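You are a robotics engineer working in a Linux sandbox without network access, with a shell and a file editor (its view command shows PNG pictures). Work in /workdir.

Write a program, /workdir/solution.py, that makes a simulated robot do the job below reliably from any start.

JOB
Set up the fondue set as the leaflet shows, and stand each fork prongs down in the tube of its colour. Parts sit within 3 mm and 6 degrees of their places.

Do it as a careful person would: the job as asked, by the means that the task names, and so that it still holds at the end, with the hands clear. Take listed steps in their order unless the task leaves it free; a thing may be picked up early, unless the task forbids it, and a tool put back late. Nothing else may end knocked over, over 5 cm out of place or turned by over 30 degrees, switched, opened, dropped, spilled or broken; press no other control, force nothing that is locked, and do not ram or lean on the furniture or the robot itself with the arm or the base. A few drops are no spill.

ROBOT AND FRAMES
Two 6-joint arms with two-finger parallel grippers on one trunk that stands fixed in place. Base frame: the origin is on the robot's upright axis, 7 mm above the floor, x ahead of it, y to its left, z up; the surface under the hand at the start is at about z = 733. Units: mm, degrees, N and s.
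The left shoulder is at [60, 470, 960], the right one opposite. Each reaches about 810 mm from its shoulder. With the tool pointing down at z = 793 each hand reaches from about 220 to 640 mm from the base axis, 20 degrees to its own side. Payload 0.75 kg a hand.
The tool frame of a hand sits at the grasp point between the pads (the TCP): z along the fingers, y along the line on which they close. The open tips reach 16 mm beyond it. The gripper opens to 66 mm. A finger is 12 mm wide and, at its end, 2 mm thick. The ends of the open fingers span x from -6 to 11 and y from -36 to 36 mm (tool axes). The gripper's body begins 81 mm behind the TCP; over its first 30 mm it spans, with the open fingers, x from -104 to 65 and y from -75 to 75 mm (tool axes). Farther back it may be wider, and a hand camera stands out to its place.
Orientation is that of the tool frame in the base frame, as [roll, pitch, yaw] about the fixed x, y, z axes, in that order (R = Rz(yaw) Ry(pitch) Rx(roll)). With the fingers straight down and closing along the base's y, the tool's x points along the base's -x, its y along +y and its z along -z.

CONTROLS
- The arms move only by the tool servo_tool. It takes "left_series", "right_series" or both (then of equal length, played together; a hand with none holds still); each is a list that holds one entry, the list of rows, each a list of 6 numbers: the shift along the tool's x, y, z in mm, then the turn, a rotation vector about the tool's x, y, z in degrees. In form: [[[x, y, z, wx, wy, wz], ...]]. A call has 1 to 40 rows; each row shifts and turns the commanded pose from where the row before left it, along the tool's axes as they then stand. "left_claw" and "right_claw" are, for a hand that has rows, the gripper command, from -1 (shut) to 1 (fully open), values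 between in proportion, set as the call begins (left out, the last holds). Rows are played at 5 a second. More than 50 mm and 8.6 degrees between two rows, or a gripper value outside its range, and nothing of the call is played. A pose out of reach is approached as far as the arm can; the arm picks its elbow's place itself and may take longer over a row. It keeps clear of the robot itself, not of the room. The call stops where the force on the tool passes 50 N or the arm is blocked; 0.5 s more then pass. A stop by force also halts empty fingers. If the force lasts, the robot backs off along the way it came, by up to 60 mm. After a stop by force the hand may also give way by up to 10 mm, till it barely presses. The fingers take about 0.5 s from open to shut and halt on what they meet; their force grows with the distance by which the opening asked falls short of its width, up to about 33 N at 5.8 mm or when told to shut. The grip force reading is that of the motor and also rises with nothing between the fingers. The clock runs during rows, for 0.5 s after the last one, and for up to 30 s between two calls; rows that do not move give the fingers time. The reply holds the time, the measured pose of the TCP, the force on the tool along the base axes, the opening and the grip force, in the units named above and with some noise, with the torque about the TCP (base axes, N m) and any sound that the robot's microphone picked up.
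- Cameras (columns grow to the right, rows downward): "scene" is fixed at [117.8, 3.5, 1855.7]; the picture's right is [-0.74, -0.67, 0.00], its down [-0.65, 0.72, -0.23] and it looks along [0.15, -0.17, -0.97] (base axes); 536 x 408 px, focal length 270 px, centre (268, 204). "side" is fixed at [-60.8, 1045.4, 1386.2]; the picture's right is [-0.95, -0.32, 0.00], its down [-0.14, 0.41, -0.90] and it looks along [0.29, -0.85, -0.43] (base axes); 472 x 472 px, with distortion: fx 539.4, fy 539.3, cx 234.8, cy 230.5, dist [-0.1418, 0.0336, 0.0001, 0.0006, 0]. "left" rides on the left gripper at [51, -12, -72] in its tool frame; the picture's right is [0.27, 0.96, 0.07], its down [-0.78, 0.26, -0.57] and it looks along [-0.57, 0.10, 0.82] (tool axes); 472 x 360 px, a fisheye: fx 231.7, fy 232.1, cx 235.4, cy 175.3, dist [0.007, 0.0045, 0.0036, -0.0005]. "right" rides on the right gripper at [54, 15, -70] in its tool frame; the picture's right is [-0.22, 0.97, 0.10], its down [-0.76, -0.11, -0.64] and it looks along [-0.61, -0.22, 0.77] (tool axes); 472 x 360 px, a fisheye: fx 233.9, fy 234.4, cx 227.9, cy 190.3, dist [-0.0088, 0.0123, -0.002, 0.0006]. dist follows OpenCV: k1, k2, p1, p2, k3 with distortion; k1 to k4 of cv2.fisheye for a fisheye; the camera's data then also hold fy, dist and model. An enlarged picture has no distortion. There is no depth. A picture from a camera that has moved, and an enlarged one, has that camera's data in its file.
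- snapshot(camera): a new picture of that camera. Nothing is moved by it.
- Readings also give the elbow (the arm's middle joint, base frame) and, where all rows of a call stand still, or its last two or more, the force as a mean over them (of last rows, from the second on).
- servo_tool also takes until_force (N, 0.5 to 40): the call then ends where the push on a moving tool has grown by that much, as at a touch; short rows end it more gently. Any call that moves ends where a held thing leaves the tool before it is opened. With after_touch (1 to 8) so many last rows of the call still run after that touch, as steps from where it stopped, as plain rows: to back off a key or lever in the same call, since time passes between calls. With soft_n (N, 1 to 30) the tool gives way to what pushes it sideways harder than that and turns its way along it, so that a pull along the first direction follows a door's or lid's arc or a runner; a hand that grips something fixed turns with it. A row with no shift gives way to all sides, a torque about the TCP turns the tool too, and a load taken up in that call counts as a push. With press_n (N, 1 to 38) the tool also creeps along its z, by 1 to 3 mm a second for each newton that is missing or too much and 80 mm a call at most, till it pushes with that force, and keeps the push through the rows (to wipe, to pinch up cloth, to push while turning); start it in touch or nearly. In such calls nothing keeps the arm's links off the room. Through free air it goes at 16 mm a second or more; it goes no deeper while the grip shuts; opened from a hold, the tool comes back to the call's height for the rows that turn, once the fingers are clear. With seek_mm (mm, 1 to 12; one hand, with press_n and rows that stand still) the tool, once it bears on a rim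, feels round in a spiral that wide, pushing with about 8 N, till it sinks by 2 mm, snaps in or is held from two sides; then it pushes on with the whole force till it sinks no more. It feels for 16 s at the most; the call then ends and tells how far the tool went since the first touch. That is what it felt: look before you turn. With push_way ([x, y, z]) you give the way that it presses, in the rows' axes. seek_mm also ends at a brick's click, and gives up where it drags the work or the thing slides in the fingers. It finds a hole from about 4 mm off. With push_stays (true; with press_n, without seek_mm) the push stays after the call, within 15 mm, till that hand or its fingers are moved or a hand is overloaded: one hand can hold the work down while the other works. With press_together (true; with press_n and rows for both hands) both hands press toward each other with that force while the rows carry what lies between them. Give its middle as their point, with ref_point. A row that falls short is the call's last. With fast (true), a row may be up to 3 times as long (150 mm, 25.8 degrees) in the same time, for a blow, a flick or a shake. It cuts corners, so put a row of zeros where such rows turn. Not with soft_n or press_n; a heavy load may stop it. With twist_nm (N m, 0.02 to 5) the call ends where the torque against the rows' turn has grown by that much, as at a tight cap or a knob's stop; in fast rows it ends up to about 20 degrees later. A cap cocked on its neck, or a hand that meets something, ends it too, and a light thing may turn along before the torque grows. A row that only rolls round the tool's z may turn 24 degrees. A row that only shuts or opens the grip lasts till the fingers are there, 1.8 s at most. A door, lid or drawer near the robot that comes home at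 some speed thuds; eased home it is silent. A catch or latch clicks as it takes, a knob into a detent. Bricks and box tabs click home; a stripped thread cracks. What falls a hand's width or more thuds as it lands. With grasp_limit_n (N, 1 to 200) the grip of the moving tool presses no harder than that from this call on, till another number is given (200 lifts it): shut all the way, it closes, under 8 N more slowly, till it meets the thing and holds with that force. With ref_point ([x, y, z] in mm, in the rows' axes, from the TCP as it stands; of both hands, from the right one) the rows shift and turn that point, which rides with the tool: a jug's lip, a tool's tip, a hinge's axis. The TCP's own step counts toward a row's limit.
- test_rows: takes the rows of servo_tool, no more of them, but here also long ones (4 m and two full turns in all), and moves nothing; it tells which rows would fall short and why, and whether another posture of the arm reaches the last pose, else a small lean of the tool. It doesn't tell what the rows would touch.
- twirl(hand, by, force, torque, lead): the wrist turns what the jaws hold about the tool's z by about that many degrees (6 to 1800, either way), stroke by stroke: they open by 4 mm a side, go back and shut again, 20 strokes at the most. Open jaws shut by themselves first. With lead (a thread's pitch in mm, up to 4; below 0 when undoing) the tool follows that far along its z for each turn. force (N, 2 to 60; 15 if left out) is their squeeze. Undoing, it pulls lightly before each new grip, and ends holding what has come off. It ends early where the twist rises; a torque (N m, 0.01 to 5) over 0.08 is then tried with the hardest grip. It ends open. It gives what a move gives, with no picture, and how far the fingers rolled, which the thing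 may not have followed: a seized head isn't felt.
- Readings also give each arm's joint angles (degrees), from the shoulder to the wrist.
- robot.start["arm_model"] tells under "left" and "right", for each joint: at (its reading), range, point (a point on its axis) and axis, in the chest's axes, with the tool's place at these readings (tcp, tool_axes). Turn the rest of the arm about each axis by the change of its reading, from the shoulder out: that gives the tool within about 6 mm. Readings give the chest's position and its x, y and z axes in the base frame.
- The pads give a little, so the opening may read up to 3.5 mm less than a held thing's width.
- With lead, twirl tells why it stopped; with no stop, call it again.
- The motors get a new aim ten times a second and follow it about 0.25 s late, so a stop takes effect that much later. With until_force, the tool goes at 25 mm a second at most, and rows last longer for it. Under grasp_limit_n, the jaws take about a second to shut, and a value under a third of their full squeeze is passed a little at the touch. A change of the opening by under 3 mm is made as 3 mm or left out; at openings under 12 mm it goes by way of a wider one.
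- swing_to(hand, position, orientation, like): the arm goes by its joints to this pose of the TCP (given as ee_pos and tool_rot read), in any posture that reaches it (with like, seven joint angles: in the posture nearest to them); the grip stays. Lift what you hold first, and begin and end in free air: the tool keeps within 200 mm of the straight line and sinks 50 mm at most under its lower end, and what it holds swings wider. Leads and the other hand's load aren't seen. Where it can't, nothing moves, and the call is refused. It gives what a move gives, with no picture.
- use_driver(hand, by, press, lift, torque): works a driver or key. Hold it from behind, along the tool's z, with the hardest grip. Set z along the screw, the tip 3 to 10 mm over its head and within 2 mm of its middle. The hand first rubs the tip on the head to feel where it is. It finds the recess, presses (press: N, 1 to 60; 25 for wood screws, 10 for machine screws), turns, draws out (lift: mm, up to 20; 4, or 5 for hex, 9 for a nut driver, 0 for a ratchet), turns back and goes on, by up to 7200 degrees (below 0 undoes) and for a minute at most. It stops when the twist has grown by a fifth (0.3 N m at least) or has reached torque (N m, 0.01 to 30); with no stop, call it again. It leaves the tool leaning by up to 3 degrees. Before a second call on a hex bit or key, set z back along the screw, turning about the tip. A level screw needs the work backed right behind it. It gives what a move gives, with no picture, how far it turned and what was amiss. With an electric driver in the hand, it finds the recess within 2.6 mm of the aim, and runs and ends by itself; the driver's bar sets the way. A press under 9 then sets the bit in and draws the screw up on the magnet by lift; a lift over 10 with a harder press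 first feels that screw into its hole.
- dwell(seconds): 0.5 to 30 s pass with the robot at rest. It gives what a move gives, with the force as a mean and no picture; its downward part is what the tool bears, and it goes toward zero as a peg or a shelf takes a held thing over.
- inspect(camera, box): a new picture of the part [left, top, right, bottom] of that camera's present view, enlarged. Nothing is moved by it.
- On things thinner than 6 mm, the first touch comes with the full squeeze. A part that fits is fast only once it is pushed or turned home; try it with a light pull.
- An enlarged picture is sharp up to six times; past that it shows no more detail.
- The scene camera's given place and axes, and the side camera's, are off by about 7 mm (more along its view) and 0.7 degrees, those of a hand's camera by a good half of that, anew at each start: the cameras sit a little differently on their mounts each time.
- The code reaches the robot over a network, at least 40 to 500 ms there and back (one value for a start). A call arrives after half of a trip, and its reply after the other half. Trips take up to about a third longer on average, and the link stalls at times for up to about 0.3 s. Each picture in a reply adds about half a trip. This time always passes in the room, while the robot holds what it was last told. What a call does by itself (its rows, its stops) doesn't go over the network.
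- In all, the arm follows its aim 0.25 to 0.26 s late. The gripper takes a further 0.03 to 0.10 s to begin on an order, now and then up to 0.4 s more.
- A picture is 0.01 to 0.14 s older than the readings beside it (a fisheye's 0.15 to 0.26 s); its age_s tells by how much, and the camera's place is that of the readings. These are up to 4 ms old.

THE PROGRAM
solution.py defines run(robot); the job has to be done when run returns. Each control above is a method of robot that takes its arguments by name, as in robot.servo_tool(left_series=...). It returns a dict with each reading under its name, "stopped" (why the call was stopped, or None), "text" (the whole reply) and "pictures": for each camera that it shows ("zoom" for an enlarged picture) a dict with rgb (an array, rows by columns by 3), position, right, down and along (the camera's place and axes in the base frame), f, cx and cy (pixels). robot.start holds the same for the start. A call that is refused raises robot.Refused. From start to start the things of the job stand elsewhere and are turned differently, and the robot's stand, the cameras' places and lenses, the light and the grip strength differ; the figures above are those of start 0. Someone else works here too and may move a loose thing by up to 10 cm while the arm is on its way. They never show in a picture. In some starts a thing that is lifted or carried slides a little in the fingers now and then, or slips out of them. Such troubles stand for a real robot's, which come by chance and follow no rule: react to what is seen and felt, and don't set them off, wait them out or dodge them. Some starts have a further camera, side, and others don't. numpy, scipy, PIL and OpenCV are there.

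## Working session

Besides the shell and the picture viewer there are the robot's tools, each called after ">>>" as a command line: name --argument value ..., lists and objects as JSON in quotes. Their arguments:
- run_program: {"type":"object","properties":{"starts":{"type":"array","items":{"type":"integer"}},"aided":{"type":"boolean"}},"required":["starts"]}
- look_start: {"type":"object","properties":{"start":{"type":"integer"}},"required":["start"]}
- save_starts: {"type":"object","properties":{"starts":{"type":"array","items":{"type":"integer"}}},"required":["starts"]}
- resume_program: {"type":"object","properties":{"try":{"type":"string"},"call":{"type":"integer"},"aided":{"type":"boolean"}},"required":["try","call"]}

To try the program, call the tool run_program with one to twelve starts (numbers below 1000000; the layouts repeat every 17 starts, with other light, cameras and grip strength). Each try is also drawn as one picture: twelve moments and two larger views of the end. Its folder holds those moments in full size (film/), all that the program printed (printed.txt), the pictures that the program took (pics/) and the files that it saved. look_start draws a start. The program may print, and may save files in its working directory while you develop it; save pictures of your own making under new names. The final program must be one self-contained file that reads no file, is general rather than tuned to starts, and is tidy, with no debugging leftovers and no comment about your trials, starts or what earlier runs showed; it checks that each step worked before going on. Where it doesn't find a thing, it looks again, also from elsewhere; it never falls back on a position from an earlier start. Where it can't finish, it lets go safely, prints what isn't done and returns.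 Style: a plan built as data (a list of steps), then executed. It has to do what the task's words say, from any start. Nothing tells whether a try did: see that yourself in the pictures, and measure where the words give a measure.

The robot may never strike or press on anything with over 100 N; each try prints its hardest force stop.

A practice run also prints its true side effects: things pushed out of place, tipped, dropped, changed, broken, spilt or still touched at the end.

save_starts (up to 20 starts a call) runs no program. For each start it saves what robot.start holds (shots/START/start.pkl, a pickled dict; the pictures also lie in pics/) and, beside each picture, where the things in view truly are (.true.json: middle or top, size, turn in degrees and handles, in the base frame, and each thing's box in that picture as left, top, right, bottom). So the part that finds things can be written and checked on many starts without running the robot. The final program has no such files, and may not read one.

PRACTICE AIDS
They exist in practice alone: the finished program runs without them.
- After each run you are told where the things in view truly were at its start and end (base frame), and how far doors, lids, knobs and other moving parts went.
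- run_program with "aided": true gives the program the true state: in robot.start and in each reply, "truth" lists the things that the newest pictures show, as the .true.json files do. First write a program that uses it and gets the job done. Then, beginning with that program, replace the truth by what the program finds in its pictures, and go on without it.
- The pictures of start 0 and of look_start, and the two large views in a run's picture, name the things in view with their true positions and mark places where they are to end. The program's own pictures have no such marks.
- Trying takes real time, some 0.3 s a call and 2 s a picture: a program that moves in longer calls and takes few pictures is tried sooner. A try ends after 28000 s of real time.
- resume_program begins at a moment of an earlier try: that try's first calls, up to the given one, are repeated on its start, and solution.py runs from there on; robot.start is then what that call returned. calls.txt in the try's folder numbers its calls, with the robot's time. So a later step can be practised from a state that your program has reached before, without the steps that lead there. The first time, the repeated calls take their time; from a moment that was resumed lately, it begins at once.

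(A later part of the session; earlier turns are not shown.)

```bash
cd /workdir && cat src/j_work.py
```

```text
# ---------------------------------------------------------------------------
# Skills: calibrating, finding, picking, placing and recovering
# ---------------------------------------------------------------------------

# Where a part is offered in turn until it goes in: along and across the hand, in units of the step's play.
OFFERS = ((0, 0), (0, 0), (1, 0), (-1, 0), (0, 1), (0, -1), (2, 0), (-2, 0), (0, 2), (0, -2), (3, 0), (-3, 0))
# The parts of the table at which a hand's camera looks for a thing that doesn't show from above.
LOOKOUTS = ((420, -200), (420, 150), (400, -480), (400, 400), (620, -300), (620, 100))


@dataclass(eq=False)
class Step:
    """One part and its place on the slab."""
    text: str
    parts: list             # any loose one of these serves
    place: np.ndarray
    depth: float            # how far the part sinks into, or over, what takes it
    stage: int = 0          # the steps of one stage may come in any order
    guides: tuple = ()      # the steps whose parts take this one
    after: tuple = ()       # other steps that have to be done first
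    play: float = 1.0       # by how many millimetres an offer is moved after one that failed
    allowed: tuple = (3.0, 6.0)     # how far off, and how far turned, it may seem; more if its place holds it captive
    part: Thing = None      # the part that is in the place
    riders: tuple = ()      # the steps whose parts are resting on it
    tries: int = 0
    done: bool = False

    def error(self):
        """How far the part is from its place, as a share of what is allowed."""
        off, kind = inverse(self.place) @ self.part.local, self.part.kind
        yaw = wrap(yaw_of(off), kind.period) if kind.period and not kind.slender else 0.0
        aside = max(norm(apply(off - HERE, share * kind.shape.middle * [1, 1, 0])[:2]) for share in (0, 1))
        distance = math.hypot(aside, max(off[2, 3], 0.3 * -off[2, 3]))
        return max(distance / self.allowed[0], math.hypot(tilt_of(off), yaw) / self.allowed[1])

    def passes(self):
        """Whether the part is well within its limits; with each try, less is asked."""
        return self.error() < 0.6 + 0.05 * self.tries


class Worker:
    def __init__(self, robot):
        self.robot, self.world = robot, World(robot)
        self.planner = Planner(self.world)
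        self.shunned = []       # the grasps that were tried since a step last went well
        self.slides_left = 4

    # Getting about

    @staticmethod
    def parking(arm):
        return flat(230, 680 * arm.sign, 1080, 50 * arm.sign) @ turn(1, 180)

    def go(self, arm, tool):
        if not arm.friction.plausible:
            arm.regain()
        path, arm.ceiling = self.planner.route(arm, tool), -np.inf
        arm.follow(path)

    def travel(self, arm, tool):
        """Takes a hand to a pose; the other one gets out of the way unless it holds something."""
        other = self.world.other_arm(arm)
        if not other.held:
            self.park(other)
        self.go(arm, tool)
        arm.ceiling = tool[2, 3]

    def park(self, *arms):
        """Parks these hands, the highest first."""
        for arm in sorted(arms, key=lambda arm: -arm.hand.pose[2, 3]):
            if not arm.parked:
                self.go(arm, self.parking(arm))
                arm.parked = True

    def swing_away(self, arm):
        """Parks a hand that is high above the table, from any posture."""
        arm.swing(self.parking(arm))
        arm.parked = True

    def go_to_see(self, arm, points, distances, seen_from=(), apart=None, along=np.zeros(3)):
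        views = self.planner.viewpoints(arm, points, distances, seen_from, apart, along)
        if len(views):
            self.travel(arm, views[0])
        return len(views) > 0

    # Finding things

    def prepare(self):
        """Finds the things and calibrates the arms; returns the tube of each colour."""
        world = self.world
        for arm in world.arms:
            self.swing_away(arm)
        world.survey()
        self.locate([world.slab])
        for arm in world.arms:
            self.calibrate(arm)
        shot = self.look_over()
        self.locate([world.slab])
        self.planner.mark_ground()
        return world.tube_colours(shot)

    def calibrate(self, arm):
        """Learns how the camera sits from the fingers, and the errors of the joints from views of the slab."""
        world, seen_from, fingers, misses, mounted = self.world, [], [], 0, False
        while len(seen_from) < 3 + misses:
            points = apply(world.slab.pose, SLAB.points)
            if not self.go_to_see(arm, points[::20], (170, 230, 300), seen_from, world.slab):
                break
            if not mounted:
                fingers += self.look_at_fingers(arm)
                mounted = self.find_mount(arm, fingers)
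            seen_from.append(arm.joints)
            shot = world.shots(arm, points, 1)[0]
            fit = world.measure(shot, world.slab, news=False)
            if mounted and fit.score > SEEN + max(0.06 - 0.03 * misses, 0):
                world.absorb(shot, world.slab, fit)
            elif (misses := misses + 1) > 3 or not world.still_there(world.slab):
                raise Trouble(f"the {arm.side} camera doesn't show the {'slab' if mounted else 'fingers'}")

    def look_at_fingers(self, arm):
        """Shots of the fingers at three openings, each with its sighting."""
        views = []
        for opening in (30, 42, 54):
            arm.grip(opening, 5)
            ends = [(x, y * (opening / 2 + 10), z) for x, z in ((-8, 0), (10, FINGER_TIP + 12)) for y in (-1, 1)]
            shot = self.world.shots(arm, apply(arm.hand.pose, ends), 1)[0]
            views.append((shot, Sighting(shot.image, seen_fingers(arm.opening))))
        arm.grip(WIDEST)
        return views

    def find_mount(self, arm, views):
        """Seeks the fingers at many distances from their camera; tells whether one pose fits clearly best."""
        world, (shots, sightings), rivals = self.world, zip(*views), []
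        expected, doubt = inverse(arm.camera.local), world.belief.doubt(arm.hand, arm.camera)
        layer = loose((4, 4, 1, 0.4, 0.4, 0.4), arm.camera.local)
        for depth, first in zip(np.linspace(-21, 21, 29), itertools.cycle(sightings)):
            start = first.fit(shift(z=depth) @ expected, layer, 2).at
            fits = [sighting.settle(start, expected, doubt, 3.5) for sighting in sightings]
            typical = np.argmin([sum(gap(fit.at, other.at)[0] for other in fits) for fit in fits])
            rivals.append((sum(fit.score for fit in fits), shots[typical], fits[typical]))
        best, shot, fit = max(rivals, key=lambda rival: rival[0])
        second = max((score for score, _, other in rivals if gap(other.at, fit.at)[0] > 4), default=0)
        if best < max((SEEN + 0.1) * len(views), second + 0.25):
            return False
        world.absorb(shot, arm.hand, fit)
        return True

    def locate(self, parts):
        """One of these that is loose and whose place is known; if there is none, the hands' cameras search."""
        world, parts = self.world, [part for part in parts if not part.seated]
        for x, y in LOOKOUTS:
            if any(part.located for part in parts):
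                break
            arm = next(arm for arm in world.arms if arm.sign * y > 0)
            area = apply(world.table.pose, [(x + dx, y + dy, 0) for dx in (-60, 60) for dy in (-60, 60)])
            if self.go_to_see(arm, area, (260, 330)):
                world.search(world.top_shot_by(arm), parts)
        found = [part for part in parts if part.located]
        if not found:
            raise Trouble(f"the {parts[0].name} is nowhere to be seen")
        return found[0]

    @staticmethod
    def near(thing, point, reach=110):
        points = apply(thing.pose, thing.kind.points)
        return points[np.linalg.norm(points - point, axis=1) < reach]

    # Picking

    def look_at_loose(self, arm, thing, tool):
        """Measures a thing that is about to be gripped; if it doesn't show, it may lie higher, lower or askew."""
        world = self.world
        holders = [(world.block, world.nudge(world.block))] if thing.parent is world.block else []
        askew = loose((3, 3, 8, 6, 6, 0), upright_at(thing.pose, thing.shape.middle))
        for jolt in (world.nudge(thing), world.nudge(thing) + askew):
            if world.look(arm, self.near(thing, tool[:3, 3]), holders + [(thing, jolt)])[thing].good:
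                return
        thing.missed.append(thing.middle)
        raise Trouble(f"the {thing.name} isn't where it was")

    def seize(self, thing, move):
        """Brings the fingers round a thing and shuts them."""
        arm, grasp = move.arm, move.grasp

        def tool():
            return thing.pose @ move.spin @ grasp.at

        arm.claw = grasp.opening
        self.travel(arm, shift(z=HOVER) @ tool())
        self.look_at_loose(arm, thing, tool())
        arm.hover(tool(), TIPS, 13, 1.5)
        self.look_at_loose(arm, thing, tool())
        arm.hover(tool(), TIPS, 4, 1.2)
        if arm.sink(tool(), TIPS) > 3.2:
            raise Trouble(f"the fingers don't get down to the {thing.name}")
        arm.grip(0)
        if arm.empty or not -4.5 < arm.opening - grasp.width < 3:
            arm.grip(grasp.opening)
            thing.missed.append(thing.middle)
            raise Trouble(f"the fingers didn't close on the {thing.name}")

    def draw_in_slab(self):
        """Slides the slab nearer if it has been pushed out of the arms' reach."""
        world, slab = self.world, self.locate([self.world.slab])
        while self.slides_left and (move := self.planner.slab_move()):
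            self.slides_left -= 1
            self.seize(slab, move)
            arm, start = move.arm, move.arm.hand.pose
            with contextlib.suppress(Trouble):
                arm.straight(move.spot @ inverse(slab.pose) @ start, 3)
                arm.relax()
            arm.grip(move.grasp.opening)
            slab.put(world.table, shift(*arm.offset(start, TIPS)[:2]) @ slab.local, loose((5, 5, 0.2, 0.1, 0.1, 6)))
            self.recover()
            self.look_over()
            self.locate([slab])

    def pick(self, thing, move):
        """Lifts a thing. A thin one that tips over in the fingers is laid back before it falls."""
        arm = move.arm
        self.seize(thing, move)
        self.take(arm, thing, move)
        start, lying, (*corners, top) = arm.hand.pose, thing.pose, self.planner.hoist(arm)
        arm.straight(top, 0.3 * arm.pace, corners)
        self.look_in_hand(arm)
        if thing.kind.thin and tilt_of(inverse(lying) @ thing.pose) > 13:
            arm.straight(shift(z=5) @ start, 6, corners[::-1])
            arm.sink(start, TIPS)
            self.leave(arm, lying)
            raise Trouble(f"the {thing.name} tips over in the fingers")

    def drag(self, thing, move):
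        """Raises one side of a thing that lies flat, and drags it to where that side is propped up."""
        arm = move.arm
        self.seize(thing, move)
        self.take(arm, thing, move)
        arm.load(thing.kind.mass / 2)
        *corners, end = np.array([thing.pose, *move.track]) @ self.planner.raised(thing.kind, move.grasp)
        arm.straight(end, 7, corners)
        with contextlib.suppress(Trouble):
            arm.sink(move.spot @ move.grasp.at, TIPS, 2)
        self.leave(arm, move.spot)

    def take(self, arm, thing, move):
        """From now on the thing rides in the hand. The pads have centred it, and may have turned a thin wall."""
        local, spin = inverse(arm.hand.pose) @ thing.pose @ move.spin, adjoint(inverse(move.spin))
        doubt = spin @ self.world.belief.doubt(thing, arm.hand) @ spin.T
        doubt += loose((0.4, 0.6, 0.4, 1, 0.5, 1 if move.grasp.width > 6 else 3.5), move.grasp.at @ shift(z=10))
        local[1, 3] -= (local @ move.grasp.at)[1, 3]
        arm.held, arm.source = thing, (thing.parent, thing.pose)
        thing.put(arm.hand, local, doubt)
        thing.seated, thing.missed = False, []
        arm.load(thing.kind.mass)

    @staticmethod
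    def slide(arm):
        """The covariance of a slide in the fingers. A fork's swing can be told only if its prongs are in view."""
        thing = arm.held
        turns = (7 if thing.kind.thin else 3, 5, 1.5)
        if thing.kind.slender:
            turns = (1, 5 if arm.faces(thing.local[None, :3, 3])[0] else 0.7, 1)
        return loose((3, 0.4, 3, *turns), inverse(thing.local) @ shift(z=10))

    def look_in_hand(self, arm):
        thing, slide = arm.held, self.slide(arm)
        sinking = loose((0, 0, 12, 0, 0, 0), upright_at(thing.pose, thing.shape.middle))
        for reach, jolt in ((110, slide), (155, 6 * slide), (155, 3 * slide + sinking)):
            if self.world.look(arm, self.near(thing, arm.hand.pose[:3, 3], reach), [(thing, jolt)])[thing].good:
                return
        raise Trouble(f"the {thing.name} doesn't sit in the hand as it should")

    # Placing

    def set_down(self, arm, places, costs=0.0):
        """Sets the held thing down at the best of these places on the table."""
        thing, place = arm.held, self.planner.place_for(arm, places, 35, costs)
        self.travel(arm, shift(z=35) @ place @ inverse(thing.local))
        fit = self.world.look(arm, self.near(thing, arm.hand.pose[:3, 3], 190), [(thing, self.slide(arm))])[thing]
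        tool = self.planner.place_for(arm, place[None], 35) @ inverse(thing.local)
        if fit.good:
            arm.hover(tool, TIPS, 8, 3)
        if arm.sink(tool, TIPS, -1) > 15 and fit.good:
            raise Trouble(f"the {thing.name} doesn't get down to the table")
        self.leave(arm, place)

    def leave(self, arm, place):
        """Lets go of a thing that has been set down, and measures how it has settled."""
        thing = arm.held
        self.let_go(arm, place, self.world.table)
        self.world.look(arm, self.near(thing, arm.hand.pose[:3, 3], 190), [(thing, self.world.nudge(thing))])

    def target_of(self, step):
        """The step's place, shifted toward the parts that take it."""
        shifts = [(guide.part.local - guide.place)[:2, 3] for guide in step.guides]
        return self.world.slab.pose @ shift(*np.mean([(0, 0), *shifts], 0)) @ step.place

    def look_at_place(self, arm, step, height):
        """Measures the held part, and then its foot against what takes it, with every camera that is near."""
        world, thing, slide = self.world, arm.held, self.slide(arm)
        takers, found = [world.slab] + [guide.part for guide in step.guides], set()
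        if thing.kind.slender:
            self.look_in_hand(arm)
        reach, around, slide = (50, 30, 0.3 * slide) if thing.kind.slender else (190, 80, slide)
        lookers = [looker for looker in (world.other_arm(arm), arm) if not looker.parked]
        for looker in lookers:
            points = np.vstack([self.near(thing, thing.pose[:3, 3] + max(step.depth - height, 0) * UP, reach),
                                self.near(world.slab, apply(self.target_of(step), step.depth * UP), around)])
            things = [(taker, None if taker in found else world.nudge(taker, 2, 1)) for taker in takers]
            fits = world.look(looker, points, things + [(thing, slide)])
            found |= {seen for seen, fit in fits.items() if fit.good}
        if found.isdisjoint(takers) and not fits[world.slab].hidden:
            raise Trouble("the slab isn't where it was")
        if thing not in found:
            self.look_in_hand(arm)

    def post_spotter(self, arm, place):
        """Brings the other hand to where its camera will see the foot of the held part at this place."""
        world, spotter, outline = self.world, self.world.other_arm(arm), arm.held.kind.points
        points = apply(place, outline[outline[:, 2] < 65])
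        with contextlib.suppress(NoWay):
            if self.go_to_see(spotter, points[some(len(points), 40)], (200, 260, 320), apart=arm.held,
                              along=arm.hand.pose[:3, 1]):
                world.look(spotter, self.near(world.slab, place[:3, 3], 200), [(world.slab, None)], 1)

    @staticmethod
    def entered(thing, target, depth):
        """Whether a part is down in what takes it, and neither caught on its rim nor beside it."""
        rises = apply(thing.pose - target, thing.kind.sole)[:, 2]
        return rises.max() < np.clip(0.7 * depth, 4.5, 10) and norm(apply(thing.pose - target, depth * UP)[:2]) < 7

    def insert(self, arm, step):
        """Brings the held part down into its place and lets go."""
        thing, rise, target = arm.held, step.depth + 25, self.target_of(step)
        spin = inverse(target) @ self.planner.place_for(arm, target @ thing.kind.turns, rise)

        def aim(along=0, across=0):
            tool = self.target_of(step) @ spin @ inverse(thing.local)
            aside = step.play * (across * tool[:3, 1] + along * np.cross(tool[:3, 1], UP))
            return shift(*aside[:2]) @ tool, thing.local[:3, 3]

        self.travel(arm, shift(z=rise) @ aim()[0])
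        self.post_spotter(arm, shift(z=step.depth + 5) @ target @ spin)
        self.look_at_place(arm, step, rise)
        for offer in OFFERS:
            self.planner.place_for(arm, (self.target_of(step) @ spin)[None], rise)
            arm.hover(*aim(), step.depth + 7, 1.5)
            self.look_at_place(arm, step, step.depth + 7)
            arm.hover(*aim(*offer), step.depth + 2.5, 0.7)
            height = arm.sink(*aim(*offer), 0.15 * step.depth if thing.kind.level else 0.8)
            if height < 15:
                self.look_at_place(arm, step, height)
                if self.entered(thing, self.target_of(step) @ spin, step.depth):
                    break
        else:
            raise Trouble(f"the {thing.name} doesn't go into its place")
        if thing.kind.level:
            self.centre(arm, step, aim)
        self.let_go(arm, self.target_of(step) @ spin, self.world.slab)

    def centre(self, arm, step, aim):
        """Eases the held part, which is down in its place, to the middle of it. A heavy one is slid there."""
        kind = arm.held.kind
        for lift, tolerance in zip((2, 3.5, 4.5), min(step.allowed[0] / 3, 3) * np.array([1.0, 1.3, 1.6])):
            if kind.mass > 0.15:
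                arm.load(0.4 * kind.mass)
                arm.ease(*aim(), 0.7 * tolerance)
            else:
                arm.hover(*aim(), lift, 0.7 * tolerance, 5, free=False)
            arm.sink(*aim(), 0.4)
            self.look_at_place(arm, step, 0)
            if norm(arm.offset(*aim())[:2]) < tolerance:
                break

    def let_go(self, arm, target, onto):
        """Opens the fingers and lifts the hand clear."""
        thing = arm.held
        arm.load(0.0)
        turned = turn(2, yaw_of(thing.pose @ inverse(target))) @ target
        place = pose([*thing.pose[:2, 3], target[2, 3]], turned[:3, :3])
        arm.held, doubt = None, 0.3 + 0.12 * tilt_of(place) * thing.kind.thin
        thing.put(onto, inverse(onto.pose) @ place, loose((0, 0, doubt, doubt, doubt, 0), upright_at(place, (0, 0, 0))))
        thing.loosen(self.world.nudge(thing, 1, 1.5))
        arm.grip(min(arm.opening + RELEASE, WIDEST))
        top = apply(place, thing.kind.points)[:, 2].max()
        arm.straight(shift(z=max(HOVER, top + 20 - apply(arm.hand.pose, TIPS)[2])) @ arm.hand.pose, 10)

    def look_at_seated(self, arm, thing, step):
        """Measures a part that was put in its place, from other sides if a camera misses it.
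        A thin part under it may have rocked, and is measured too."""
        world, seen_from = self.world, []
        if thing.kind.slender:
            thing.loosen(loose((1, 1, 0.5, 3, 3, 10), shift(z=25)))
        settling = loose((3, 3, 3, 3, 3, 3 if thing.kind.period else 0))
        under = [(guide.part, world.nudge(guide.part, 2, 1)) for guide in step.guides if guide.part.kind.thin]
        while True:
            points = self.near(thing, thing.middle)
            fits = [world.look(looker, points, [(world.slab, None), *under, (thing, settling)])[thing]
                    for looker in (world.other_arm(arm), arm) if not looker.parked]
            disputed = any(fit.score < SEEN / 2 and not fit.hidden for fit in fits) and not seen_from
            if any(fit.good for fit in fits) and not disputed:
                self.bed(thing, step.place)
                return
            seen_from.append(arm.joints)
            if len(seen_from) > 2 or not self.go_to_see(arm, points[::5], (110, 160), seen_from, thing):
                thing.lose()
                raise Trouble(f"the {thing.name} didn't stay in its place")

    def bed(self, thing, place):
        """A part that seems to be about as low as its place, or lower, rests on what takes it."""
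        if thing.local[2, 3] - place[2, 3] < 1.2:
            at = shift(z=place[2, 3] - thing.local[2, 3]) @ thing.local
            self.world.belief.absorb(thing, self.world.slab, at, np.diag([0, 0, 10, 0, 0, 0]))

    def recheck(self, step):
        """Whether a part that seemed to be out of its place passes when it is seen from near by."""
        thing = step.part
        arm = min(self.world.arms, key=lambda arm: gap(arm.shoulder, thing.pose)[0])
        thing.loosen(self.world.nudge(thing, 1, 1.5))
        if self.go_to_see(arm, self.near(thing, thing.middle)[::5], (110, 160), apart=thing):
            self.look_at_seated(arm, thing, step)
        return step.passes()

    def straighten(self, step):
        """Turns a part in its place, together with the parts that rest on it."""
        world, move = self.world, self.planner.slide_for(step.part, self.target_of(step))
        if not move:
            raise Trouble(f"there is no way to grip the {step.part.name}")
        arm = move.arm
        self.seize(step.part, move)
        arm.hover(self.target_of(step) @ move.grasp.at, TIPS, 0, 0.6, 4, free=False)
        arm.relax()
        arm.grip(move.grasp.opening)
        change, parts = step.place @ inverse(step.part.local), [each.part for each in (step, *step.riders)]
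        for part in parts:
            part.put(world.slab, change @ part.local, world.nudge(part, 1, 2))
        self.back_off(arm)
        shown = [(world.slab, None)] + [(part, world.nudge(part, 2, 4)) for part in parts if part.kind.has_handle]
        world.look(arm, self.near(step.part, step.part.middle), shown)

    def install(self, step):
        """Carries out one step, by way of the table if no single grasp serves."""
        self.draw_in_slab()
        if step.part and self.recheck(step):
            return
        if step.riders:
            self.straighten(step)
            return
        thing = step.part or self.locate(step.parts)
        for _ in range(4):
            self.park(*self.world.arms)
            move = self.planner.move_for(thing, self.target_of(step), step.depth + 25, self.shunned)
            self.shunned.append(move.grasp)
            if move.spot is None:
                self.pick(thing, move)
                self.insert(move.arm, step)
                self.look_at_seated(move.arm, thing, step)
                thing.seated, step.part, self.shunned = True, thing, []
                return
            if move.track:
                self.drag(thing, move)
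            else:
                self.pick(thing, move)
                self.set_down(move.arm, move.spot @ thing.kind.turns)
            self.shunned.pop()
        raise Trouble(f"the {thing.name} doesn't come within reach of its place")

    # Recovering

    def look_over(self):
        self.park(*self.world.arms)
        return self.world.survey()

    @staticmethod
    def back_off(arm):
        """Lifts a hand to the height from which it came down, and notes if it has lost its load."""
        if arm.held and arm.empty:
            arm.load(0.0)
            arm.held.lose()
            arm.held = None
        if not arm.held and not arm.claw:
            arm.grip(arm.opening + RELEASE)
        rise, arm.ceiling = arm.ceiling - arm.hand.pose[2, 3], -np.inf
        if rise > 5:
            arm.straight(shift(z=rise) @ arm.hand.pose, 10)

    def put_back(self, arm):
        """Sets the held thing down where it was taken, or on free table near there."""
        thing, (support, source) = arm.held, arm.source
        places, costs = self.planner.free_places(thing)
        costs += np.linalg.norm(carried(places, thing.shape.middle[None])[:, 0] - apply(source, thing.shape.middle),
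                                axis=1) / 150
        if support is self.world.table:
            places, costs = np.concatenate([places, [source]]), np.append(costs, 0)
        turns = thing.kind.turns
        self.set_down(arm, (places[:, None] @ turns).reshape(-1, 4, 4), np.repeat(costs, len(turns)))

    def recover(self):
        """After a trouble: both hands empty and parked."""
        arms = sorted((arm for arm in self.world.arms if not arm.parked), key=lambda arm: bool(arm.held))
        for arm in arms:
            self.back_off(arm)
        for arm in arms:
            if arm.held:
                self.put_back(arm)
            self.park(arm)

    def retreat(self):
        """The last resort: a hand lowers what it holds until it bears on something, lets go, rises and swings away."""
        for arm in self.world.arms:
            start, table = arm.hand.pose, self.world.table.pose[2, 3]
            if arm.held:
                thing = arm.held
                with contextlib.suppress(Trouble):
                    arm.sink(shift(z=table - apply(thing.pose, thing.kind.points)[:, 2].min()) @ start, TIPS)
                arm.load(0.0)
                arm.held = None
                thing.put(self.world.table, inverse(self.world.table.pose) @ thing.pose, loose((5, 5, 5, 5, 5, 5)))
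                arm.grip(arm.opening + RELEASE)
            if not arm.parked:
                with contextlib.suppress(Trouble):
                    for rise in np.arange(40, table + 320 - start[2, 3], 40):
                        arm.straight(shift(z=rise) @ start)
                self.swing_away(arm)
```

```bash
cd /workdir && cat src/k_main.py && cat src/e_belief.py && cat t_126.py && cat t_st.py && cat t_sv.py
```

```text
# ---------------------------------------------------------------------------
# The plan, and carrying it out
# ---------------------------------------------------------------------------

TRIES = 6


def make_plan(world, tubes):
    """The steps of the leaflet. Sockets and tubes are filled from the far side to the near one."""
    def farness(place):
        return -norm((world.slab.pose @ place)[:2, 3] - world.arms[0].shoulder[:2, 3])

    seat = SEAT @ FLOOR
    cup = Step("set the burner cup in its seat", [world.cup], seat @ turn(2, -15), 6, 1)
    tin = Step("put the fuel tin in the cup", [world.tin], seat @ shift(z=4), 18, 2, (cup,), allowed=(6, 6))
    cover = Step("put the cover on the burner", [world.cover], seat @ flat(0, 0, 22, 15), 10, 3, (cup, tin))
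    legs = [Step("stand a leg in its socket", world.legs, socket @ FLOOR, 23, 4, allowed=(7, 12))
            for socket in sorted(SOCKETS, key=farness)]
    ring = Step("set the iron ring on the legs", [world.ring], seat @ shift(z=80), 9, 5, tuple(legs),
                (cup, cover), allowed=(3, 4))
    pot = Step("set the caquelon on the ring", [world.pot], seat @ shift(z=85), 7, 6, (ring,))
    forks = [Step(f"stand the {fork.name} in its tube", [fork], tubes[fork.colour] @ FLOOR, 70, 7,
                  play=3.0, allowed=(25, 20))
             for fork in sorted(world.forks, key=lambda fork: farness(tubes[fork.colour]))]
    return [cup, tin, cover, *legs, ring, pot, *forks]


def attempt(worker, action, *arguments):
    """The result of an action, or None after a trouble, from which the worker then recovers."""
    troubles = (Trouble, worker.robot.Refused, np.linalg.LinAlgError)
    try:
        return action(*arguments)
    except troubles as trouble:
        print(f"Trouble: {trouble}.")
    for remedy in (worker.recover, worker.recover, worker.recover, worker.retreat):
        with contextlib.suppress(*troubles):
            remedy()
            break
    return None


def judge(plan):
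    """A step is done if its part is in its place. One that is only just within its limits
    is done anew while tries are left and it can still be moved."""
    for step in reversed(plan):
        if step.part and step.part.seated:
            step.riders = tuple(later for later in plan if later.part and step in later.guides)
            pinned = (any(later.part and step in later.after for later in plan)
                      or bool(step.riders) and not step.part.kind.has_handle)
            step.done = pinned or step.tries == TRIES or step.passes()
        else:
            step.part, step.riders, step.done = None, (), False


def next_step(plan):
    ready = [step for step in plan
             if not step.done and step.tries < TRIES and all(other.done for other in step.guides + step.after)]
    return min(ready, key=lambda step: (step.stage, step.tries // 2), default=None)


def run(robot):
    worker = Worker(robot)
    tubes = next(filter(None, (attempt(worker, worker.prepare) for _ in range(TRIES))), None)
    if not tubes:
        print("Not done: everything, since the slab wasn't found.")
        return
    plan = make_plan(worker.world, tubes)
    while step := next_step(plan):
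        step.tries += 1
        attempt(worker, worker.install, step)
        attempt(worker, worker.look_over)
        judge(plan)
    undone = [step.text for step in plan if not step.part or step.error() > 1]
    print("Not done: " + "; ".join(undone) + "." if undone else "The fondue set is set up.")


# ---------------------------------------------------------------------------
# What is believed about every pose, and how surely
# ---------------------------------------------------------------------------

class Belief:
    """A Kalman filter over small corrections to all frames."""

    def __init__(self):
        self.mean, self.covariance = np.zeros(0), np.zeros((0, 0))

    def allot(self, count):
        first = len(self.mean)
        self.mean, self.covariance = np.pad(self.mean, (0, count)), np.pad(self.covariance, (0, count))
        return slice(first, first + count)

    def fade(self, index, covariance, keep=0.0):
        """Keeps this share of what is known about these corrections; the rest is drawn anew."""
        self.mean[index] *= keep
        self.covariance[index, :] *= keep
        self.covariance[:, index] *= keep
        self.covariance[index, index] += (1 - keep ** 2) * covariance

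    @staticmethod
    def link(frame, other):
        """How the corrections move a frame against another, along the axes of the first."""
        return adjoint(inverse(frame.pose)) @ (frame.slopes() - other.slopes())

    def doubt(self, frame, other):
        link = self.link(frame, other)
        return link @ self.covariance @ link.T

    def absorb(self, frame, other, at, information, pull=np.zeros(6)):
        """Takes in a measurement which says that the frame has the pose at in the other frame."""
        prior = self.mean.copy()
        for _ in range(3):
            link = self.link(frame, other)
            off = unstep(inverse(other.pose @ at) @ frame.pose) + link @ (prior - self.mean)
            spill = self.covariance @ link.T
            gain = spill @ np.linalg.inv(np.eye(6) + information @ link @ spill)
            self.mean = prior + gain @ (pull - information @ off)
        self.covariance -= gain @ information @ spill.T
        self.covariance = (self.covariance + self.covariance.T) / 2


class Frame:
    """A pose within a parent frame (or the base frame), with its correction in the belief."""

    def __init__(self, belief, parent=None, local=HERE, covariance=np.zeros((6, 6))):
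        self.belief, self.index = belief, belief.allot(6)
        self.put(parent, local, covariance)

    def put(self, parent, local, covariance):
        self.parent, self.nominal = parent, local
        self.belief.fade(self.index, covariance)

    def loosen(self, covariance):
        carry = adjoint(step(self.belief.mean[self.index] / 2))
        self.belief.covariance[self.index, self.index] += carry @ covariance @ carry.T

    @property
    def local(self):
        return self.nominal @ step(self.belief.mean[self.index])

    @property
    def pose(self):
        return self.parent.pose @ self.local if self.parent else self.local

    def slopes(self):
        slopes = self.parent.slopes() if self.parent else np.zeros((6, len(self.belief.mean)))
        slopes[:, self.index] += adjoint(self.pose @ step(-self.belief.mean[self.index] / 2))
        return slopes


class Thing(Frame):
    """A part or an obstacle. It has no parent for as long as its place isn't known."""

    def __init__(self, belief, kind, colour=None):
        super().__init__(belief)
        self.kind, self.colour = kind, colour
        self.name = f"{colour} {kind.name}" if colour else kind.name
        self.seated = False
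        self.missed = []        # the places at which it was sought in vain

    def misses_at(self, place):
        return sum(norm(apply(place, self.shape.middle) - spot) < 12 for spot in self.missed)

    def lose(self):
        self.missed, self.parent, self.seated = [self.middle], None, False

    @property
    def located(self):
        return self.parent.located if isinstance(self.parent, Thing) else self.parent is not None

    @property
    def shape(self):
        return self.kind.shape

    @property
    def middle(self):
        return apply(self.pose, self.shape.middle)
__name__='x'
exec(open('t_sv.py').read()); exec(open('t_st.py').read().split('\n',1)[1])
d='runs/062_start126'; k,w=load('064_start126',475)
plan=make_plan(w,dict(zip(COLOURS,TUBES))); legs=iter(w.legs); r,l=w.arms; l.held=None
for st in plan[:8]:
    st.part=next(legs) if len(st.parts)>1 else st.parts[0]; st.part.put(w.slab,st.place,loose((.2,.2,.2,.1,.1,.2))); st.part.seated=True
r.parked=l.parked=False; r.opening=3; l.opening=66
def shot(n,arm):
    p=pic(f'{d}/pics/{n}_zoom.json'); arm.note_tool(camera_pose(p)@inverse(arm.camera.nominal)); return Shot(Image(p),arm.camera,arm)
for n,m,h in((677,(678,680),32),(684,(685,686),14),(698,(699,700),1),(703,(704,705),0),(710,(711,712),0),(716,(717,718),0),(722,(723,724),0)):
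    w.pot.put(w.slab,shift(z=h)@plan[7].place,loose((3,3,4,2,2,2))); R=[shot(i,r) for i in m]; s=shot(n,l)
    w.measure(s,w.slab); w.measure(s,w.pot)
    for q in [s]+R:
        f=w.measure(q,w.ring,w.nudge(w.ring,2,1) if q is s or n==722 else None); w.measure(q,w.pot)
        print(n,'%.2f %d'%(f.score,f.length),'err %.2f'%plan[6].error(),unstep(inverse(plan[6].place)@w.ring.local))
exec(open('dev.py').read())
def load(run,call):
    st=pickle.load(open(f'runs/{run}/start.pkl','rb'))
    class R: start=st; Refused=KeyError
    k=Worker(R); w=k.world; S=pickle.load(open(f'runs/{run}/state{call}.pkl','rb'))
    fr=[w.table,w.overhead]+w.things+[f for a in w.arms for f in(a.base,a.hand,a.camera)]
    for f,(p,n,s) in zip(fr,S['frames']):
        if not isinstance(f.parent,Arm): f.parent=None if p is None else fr[p]
        f.nominal=n; f.seated=s
    w.belief.mean,w.belief.covariance=S['mean'],S['cov']; k.planner.ground=S['ground']
    for a,d in zip(w.arms,S['arms']): a.joints,a.opening,a.claw,a.parked=d['joints'],d['opening'],d['claw'],d['parked']; a.held=None if d['held'] is None else fr[d['held']]
    return k,w
exec(open('dev.py').read())
import truth,os,re
def pic(f):
    d=json.load(open(f)); d['rgb']=cv2.imread(f[:-4]+'png')[...,::-1]; return d
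def first_survey(d):
    fs=sorted(glob.glob(d+'/pics/*.json')); i=[k for k,f in enumerate(fs) if 'scene' in f][1]; tiles=[]
    n=len(tile_boxes(pic(fs[i]),733))
    return pic(fs[i]),[pic(f) for f in fs[i+1:i+1+n]]
runs={}
for d in sorted(glob.glob('runs/0[2-9]*_start*')):
    if os.path.exists(d+'/start.pkl') and len(glob.glob(d+'/pics/*scene.json'))>1: runs[int(d.split('start')[1])]=d
if __name__=='__main__':
  for s,d in sorted(runs.items())[int(sys.argv[1])::2]:
    class R: start=pickle.load(open(d+'/start.pkl','rb'))
    w=World(R); sc,tiles=first_survey(d); shot=Shot(join_tiles(sc,tiles,w.overhead.pose,733),w.overhead); w.top_shot=lambda:shot
    for a in w.arms: a.parked=True
    F=[]; out=[]; f0=Sighting.fit; fd=w.find
    def fit(self,*a,**k): r=f0(self,*a,**k); F.append(r); return r
    Sighting.fit=fit
    def find(shot,search,th):
        F.clear(); fd(shot,search,th)
        if not th.located: out.append('%s NONE'%th.name); return
        b=max(F,key=lambda f:f.score); o=max([f.score for f in F if norm(apply(f.at-b.at,th.shape.middle)[:2])>15]+[0]); T=[t for t in truth.things(s%17) if NAMES.get(t['name']) is th.kind]
        e=min([norm(np.array(t['centre'][:2])-apply(th.pose,CENTRE[th.kind.name])[:2]) for t in T]) if T and th.kind is not LEAFLET else 0
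        if th.kind is BLOCK or e>25: out.append('%s %.2f/%.2f%s'%(th.name[-8:],b.score,o,' WRONG %d'%e if e>25 else ''))
    w.find=find; w.survey(); Sighting.fit=f0
    print(s,'; '.join(out),flush=True)
```

```bash
cd /workdir && cat lg.sh; ls runs/066_start153 | head -80 | tr '\n' ' '; echo; grep -n -i "trouble\|survey\|STEP\|state" runs/066_start153/log.txt | head -60
```

```text
#!/bin/bash
# short view of the logs of a run
for d in runs/$1_start*; do echo "== ${d##*start}: $(grep END $d/log.txt | tr -s ' ') $(grep -E 'TROUBLE|SOUND|Error|NOT FOUND' $d/log.txt | sed -E 's/^ *[0-9]+ //; s/TROUBLE (the )?//; s/ arm was stopped \(stopped in row/ stop/; s/\((left|right) hand\): (the)?//; s/\(the readings.*//; s/held thing left the tool.*/slip/; s/force on the tool.*/force/; s/ +/ /g' | cut -c1-60 | head -${2:-12} | tr '\n' ';')"; echo "   $(grep -o -E '[a-z]+\*? [0-9./]+ MOVED [0-9. ]+' $d/log.txt | awk '$4>3||/\*/{printf "%s %s/%s; ",$1,$4,$5}' | cut -c1-120) $(grep DONE $d/log.txt | sed -E 's/.*DONE (burner |fuel |stove |iron )?(...).*error ([0-9.]+).*/\2 \3/' | awk '$2>0.45{printf "%s %s ",$1,$2}') offers+$(grep -c -E 'hover (8.5|20.5|12.5|25.5|11.5|9.5|72.5)' $d/log.txt | awk '{print $1-12}')"; done
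calls.txt film film.png log.txt moves.pkl o001.jpg o002.jpg o003.jpg o004.jpg o005.jpg o006.jpg o008.jpg o009.jpg o010.jpg o011.jpg o012.jpg o013.jpg o014.jpg o015.jpg o016.jpg o017.jpg o018.jpg o019.jpg o020.jpg o021.jpg o022.jpg o023.jpg o024.jpg o025.jpg o027.jpg o028.jpg o029.jpg o030.jpg o031.jpg o032.jpg o033.jpg o034.jpg o035.jpg o036.jpg o037.jpg o038.jpg o039.jpg o040.jpg o041.jpg o042.jpg o043.jpg o045.jpg o046.jpg o047.jpg o048.jpg o049.jpg o050.jpg o051.jpg o052.jpg o053.jpg o054.jpg o055.jpg o056.jpg o057.jpg o058.jpg o059.jpg o060.jpg o061.jpg o062.jpg o063.jpg o064.jpg o066.jpg o067.jpg o068.jpg o070.jpg o071.jpg o072.jpg o073.jpg o074.jpg o075.jpg o076.jpg o079.jpg o080.jpg o081.jpg o082.jpg 
14:    6 #12 survey 
39:  120 #62 survey slab 0.64/2704, leaf 0.56/1487, caqu 0.68/1251, ring 0.76/1120, rest 0.69/679, bloc 0.66/526, cove 0.84/774, cup 0.85/631, tin 0.79/451, red 0.77/554, yell 0.74/558, gree 0.75/565, blue 0.73/558, leg 0.68/105, leg 0.74/100 MOVED 0.1 0.2, leg 0.71/96
120:  215 #124 survey slab 0.66/2538, leaf 0.56/1487, caqu 0.68/1251, ring 0.76/1120, rest 0.70/679, bloc 0.66/526, cove 0.85/773, cup* 0.84/575, tin 0.79/451, red 0.76/554, yell 0.73/558, gree 0.75/565, blue 0.74/558, leg 0.70/104, leg 0.70/100, leg 0.49/99
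208:  300 #181 survey slab 0.65/2550, leaf 0.56/1488, caqu 0.68/1251, ring 0.76/1120, rest 0.69/679, bloc 0.66/526, cove 0.85/774, cup* 0.83/575, tin* 0.90/373, red 0.76/554, yell 0.73/558, gree 0.75/565, blue 0.73/558, leg 0.69/104, leg 0.70/100, leg 0.47/99
317:  402 #245 survey slab 0.64/2453, leaf 0.56/1487, caqu 0.68/1251, ring 0.76/1121, rest 0.71/679, bloc 0.66/526, cove* 0.74/710, cup* 0.61/149, tin* 0.00/0, red 0.77/554, yell 0.72/558, gree 0.75/565, blue 0.73/558, leg 0.72/104 MOVED 0.1 0.2, leg 0.69/100, leg 0.41/101
342:  438 #263 TROUBLE the right arm was stopped (stopped in row 5 (right hand): the held thing left the tool; the commanded pose is now the measured one)
345:  443 #275 survey slab 0.64/2450, leaf 0.56/1488, caqu 0.68/1251, ring 0.76/1120, rest 0.71/675, bloc 0.64/538, cove* 0.74/710, cup* 0.61/149, tin* 0.00/0, red 0.77/554, yell 0.74/558, gree 0.76/565, blue 0.74/558, leg 0.68/99, leg 0.66/96
373:  480 #294 TROUBLE the stove leg doesn't sit in the hand as it should
387:  504 #317 survey slab 0.64/2450, leaf 0.56/1487, caqu 0.68/1251, ring 0.76/1120, rest 0.71/679, bloc 0.66/538, cove* 0.74/710, cup* 0.61/149, tin* 0.00/0, red 0.77/554, yell 0.72/558, gree 0.75/565, blue 0.73/558, leg 0.69/128, leg 0.68/96
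388:  504 #317 TROUBLE there is no way to grip the stove leg and to put it in its place
390:  504 #327 survey slab 0.64/2450, leaf 0.56/1487, caqu 0.68/1251, ring 0.76/1120, rest 0.71/675, bloc 0.66/538, cove* 0.74/710, cup* 0.61/149, tin* 0.00/0, red 0.74/414, yell 0.73/558, gree 0.75/565, blue 0.73/558, leg 0.34/153, leg 0.69/128, leg 0.66/96
457:  615 #383 survey slab 0.65/2387, leaf 0.56/1487, caqu 0.68/1251, ring 0.76/1120, rest 0.70/679, bloc 0.66/538, cove* 0.74/710, cup* 0.64/149, tin* 0.00/0, red 0.76/554, yell 0.73/558, gree 0.75/565, blue 0.74/558, leg* 0.46/76, leg 0.49/98
530:  716 #441 survey slab 0.62/2335, leaf 0.56/1487, caqu 0.68/1251, ring 0.76/1120, rest 0.70/679, bloc 0.65/538, cove* 0.69/714, cup* 0.69/141, tin* 0.00/0, red 0.76/554, yell 0.72/558, gree 0.75/565, blue 0.73/558, leg* 0.48/76, leg* 0.38/69
539:  769 #454 TROUBLE the stove leg isn't where it was
540:  789 #467 survey slab 0.62/2248, leaf 0.56/1488, caqu 0.68/1251, ring 0.76/1120, rest 0.69/679, bloc 0.65/538, cove* 0.69/714, cup* 0.69/141, tin* 0.00/0, red 0.76/554, yell 0.72/558, gree 0.75/565, blue 0.73/558, leg 0.00/0, leg* 0.47/76, leg* 0.37/69
547:  828 #473 TROUBLE the stove leg isn't where it was
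549:  848 #486 survey slab 0.62/2248, leaf 0.56/1487, caqu 0.68/1251, ring 0.76/1120, rest 0.69/679, bloc 0.65/538, cove* 0.70/714, cup* 0.69/141, tin* 0.00/0, red 0.76/554, yell 0.72/558, gree 0.75/565, blue 0.73/558, leg 0.00/0, leg* 0.47/76, leg* 0.37/69
558:  892 #497 TROUBLE the stove leg isn't where it was
560:  900 #508 survey slab 0.62/2256, leaf 0.56/1487, caqu 0.68/1251, ring 0.77/1120, rest 0.69/679, bloc 0.65/538, cove* 0.69/714, cup* 0.69/141, tin* 0.00/0, red 0.76/554, yell 0.72/558, gree 0.75/565, blue 0.73/558, leg 0.17/102, leg* 0.46/76, leg* 0.38/69
569:  953 #520 TROUBLE the stove leg isn't where it was
570:  972 #532 survey slab 0.62/2252, leaf 0.56/1487, caqu 0.68/1251, ring 0.76/1120, rest 0.70/679, bloc 0.65/538, cove* 0.69/714, cup* 0.69/141, tin* 0.00/0, red 0.76/554, yell 0.72/558, gree 0.75/565, blue 0.73/558, leg 0.00/0, leg* 0.45/76, leg* 0.37/69
708: 1194 #655 survey slab 0.62/2200, leaf 0.56/1487, caqu 0.69/1251, ring 0.76/1121, rest 0.70/679, bloc 0.65/538, cove* 0.69/714, cup* 0.70/141, tin* 0.00/0, red* 0.00/96, yell 0.73/558, gree 0.75/565, blue 0.74/558, leg 0.00/0, leg* 0.44/76, leg* 0.41/69
804: 1325 #731 survey slab 0.56/2127, leaf 0.56/1487, caqu 0.68/1251, ring 0.76/1121, rest 0.70/679, bloc 0.66/538, cove* 0.64/717, cup* 0.71/141, tin* 0.00/0, red* 0.27/86, yell* 0.78/70, gree 0.75/565, blue 0.72/558, leg 0.00/0, leg* 0.41/76, leg* 0.43/69
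881: 1432 #793 survey slab 0.63/2026 MOVED 1.3 0.0, leaf 0.56/1487, caqu 0.68/1251, ring 0.76/1120, rest 0.70/675, bloc 0.66/538, cove* 0.75/710, cup* 0.61/153, tin* 0.00/0, red* 0.12/82, yell* 0.76/70, gree* 0.68/70, blue 0.72/558, leg 0.00/0, leg* 0.44/76, leg* 0.39/69
968: 1547 #866 survey slab 0.63/1968, leaf 0.56/1487, caqu 0.69/1251, ring 0.76/1121, rest 0.70/679, bloc 0.65/538, cove* 0.75/710, cup* 0.62/149, tin* 0.00/0, red* 0.12/84, yell* 0.75/70, gree* 0.69/70, blue* 0.72/85, leg 0.00/0, leg* 0.45/76, leg* 0.39/69
```

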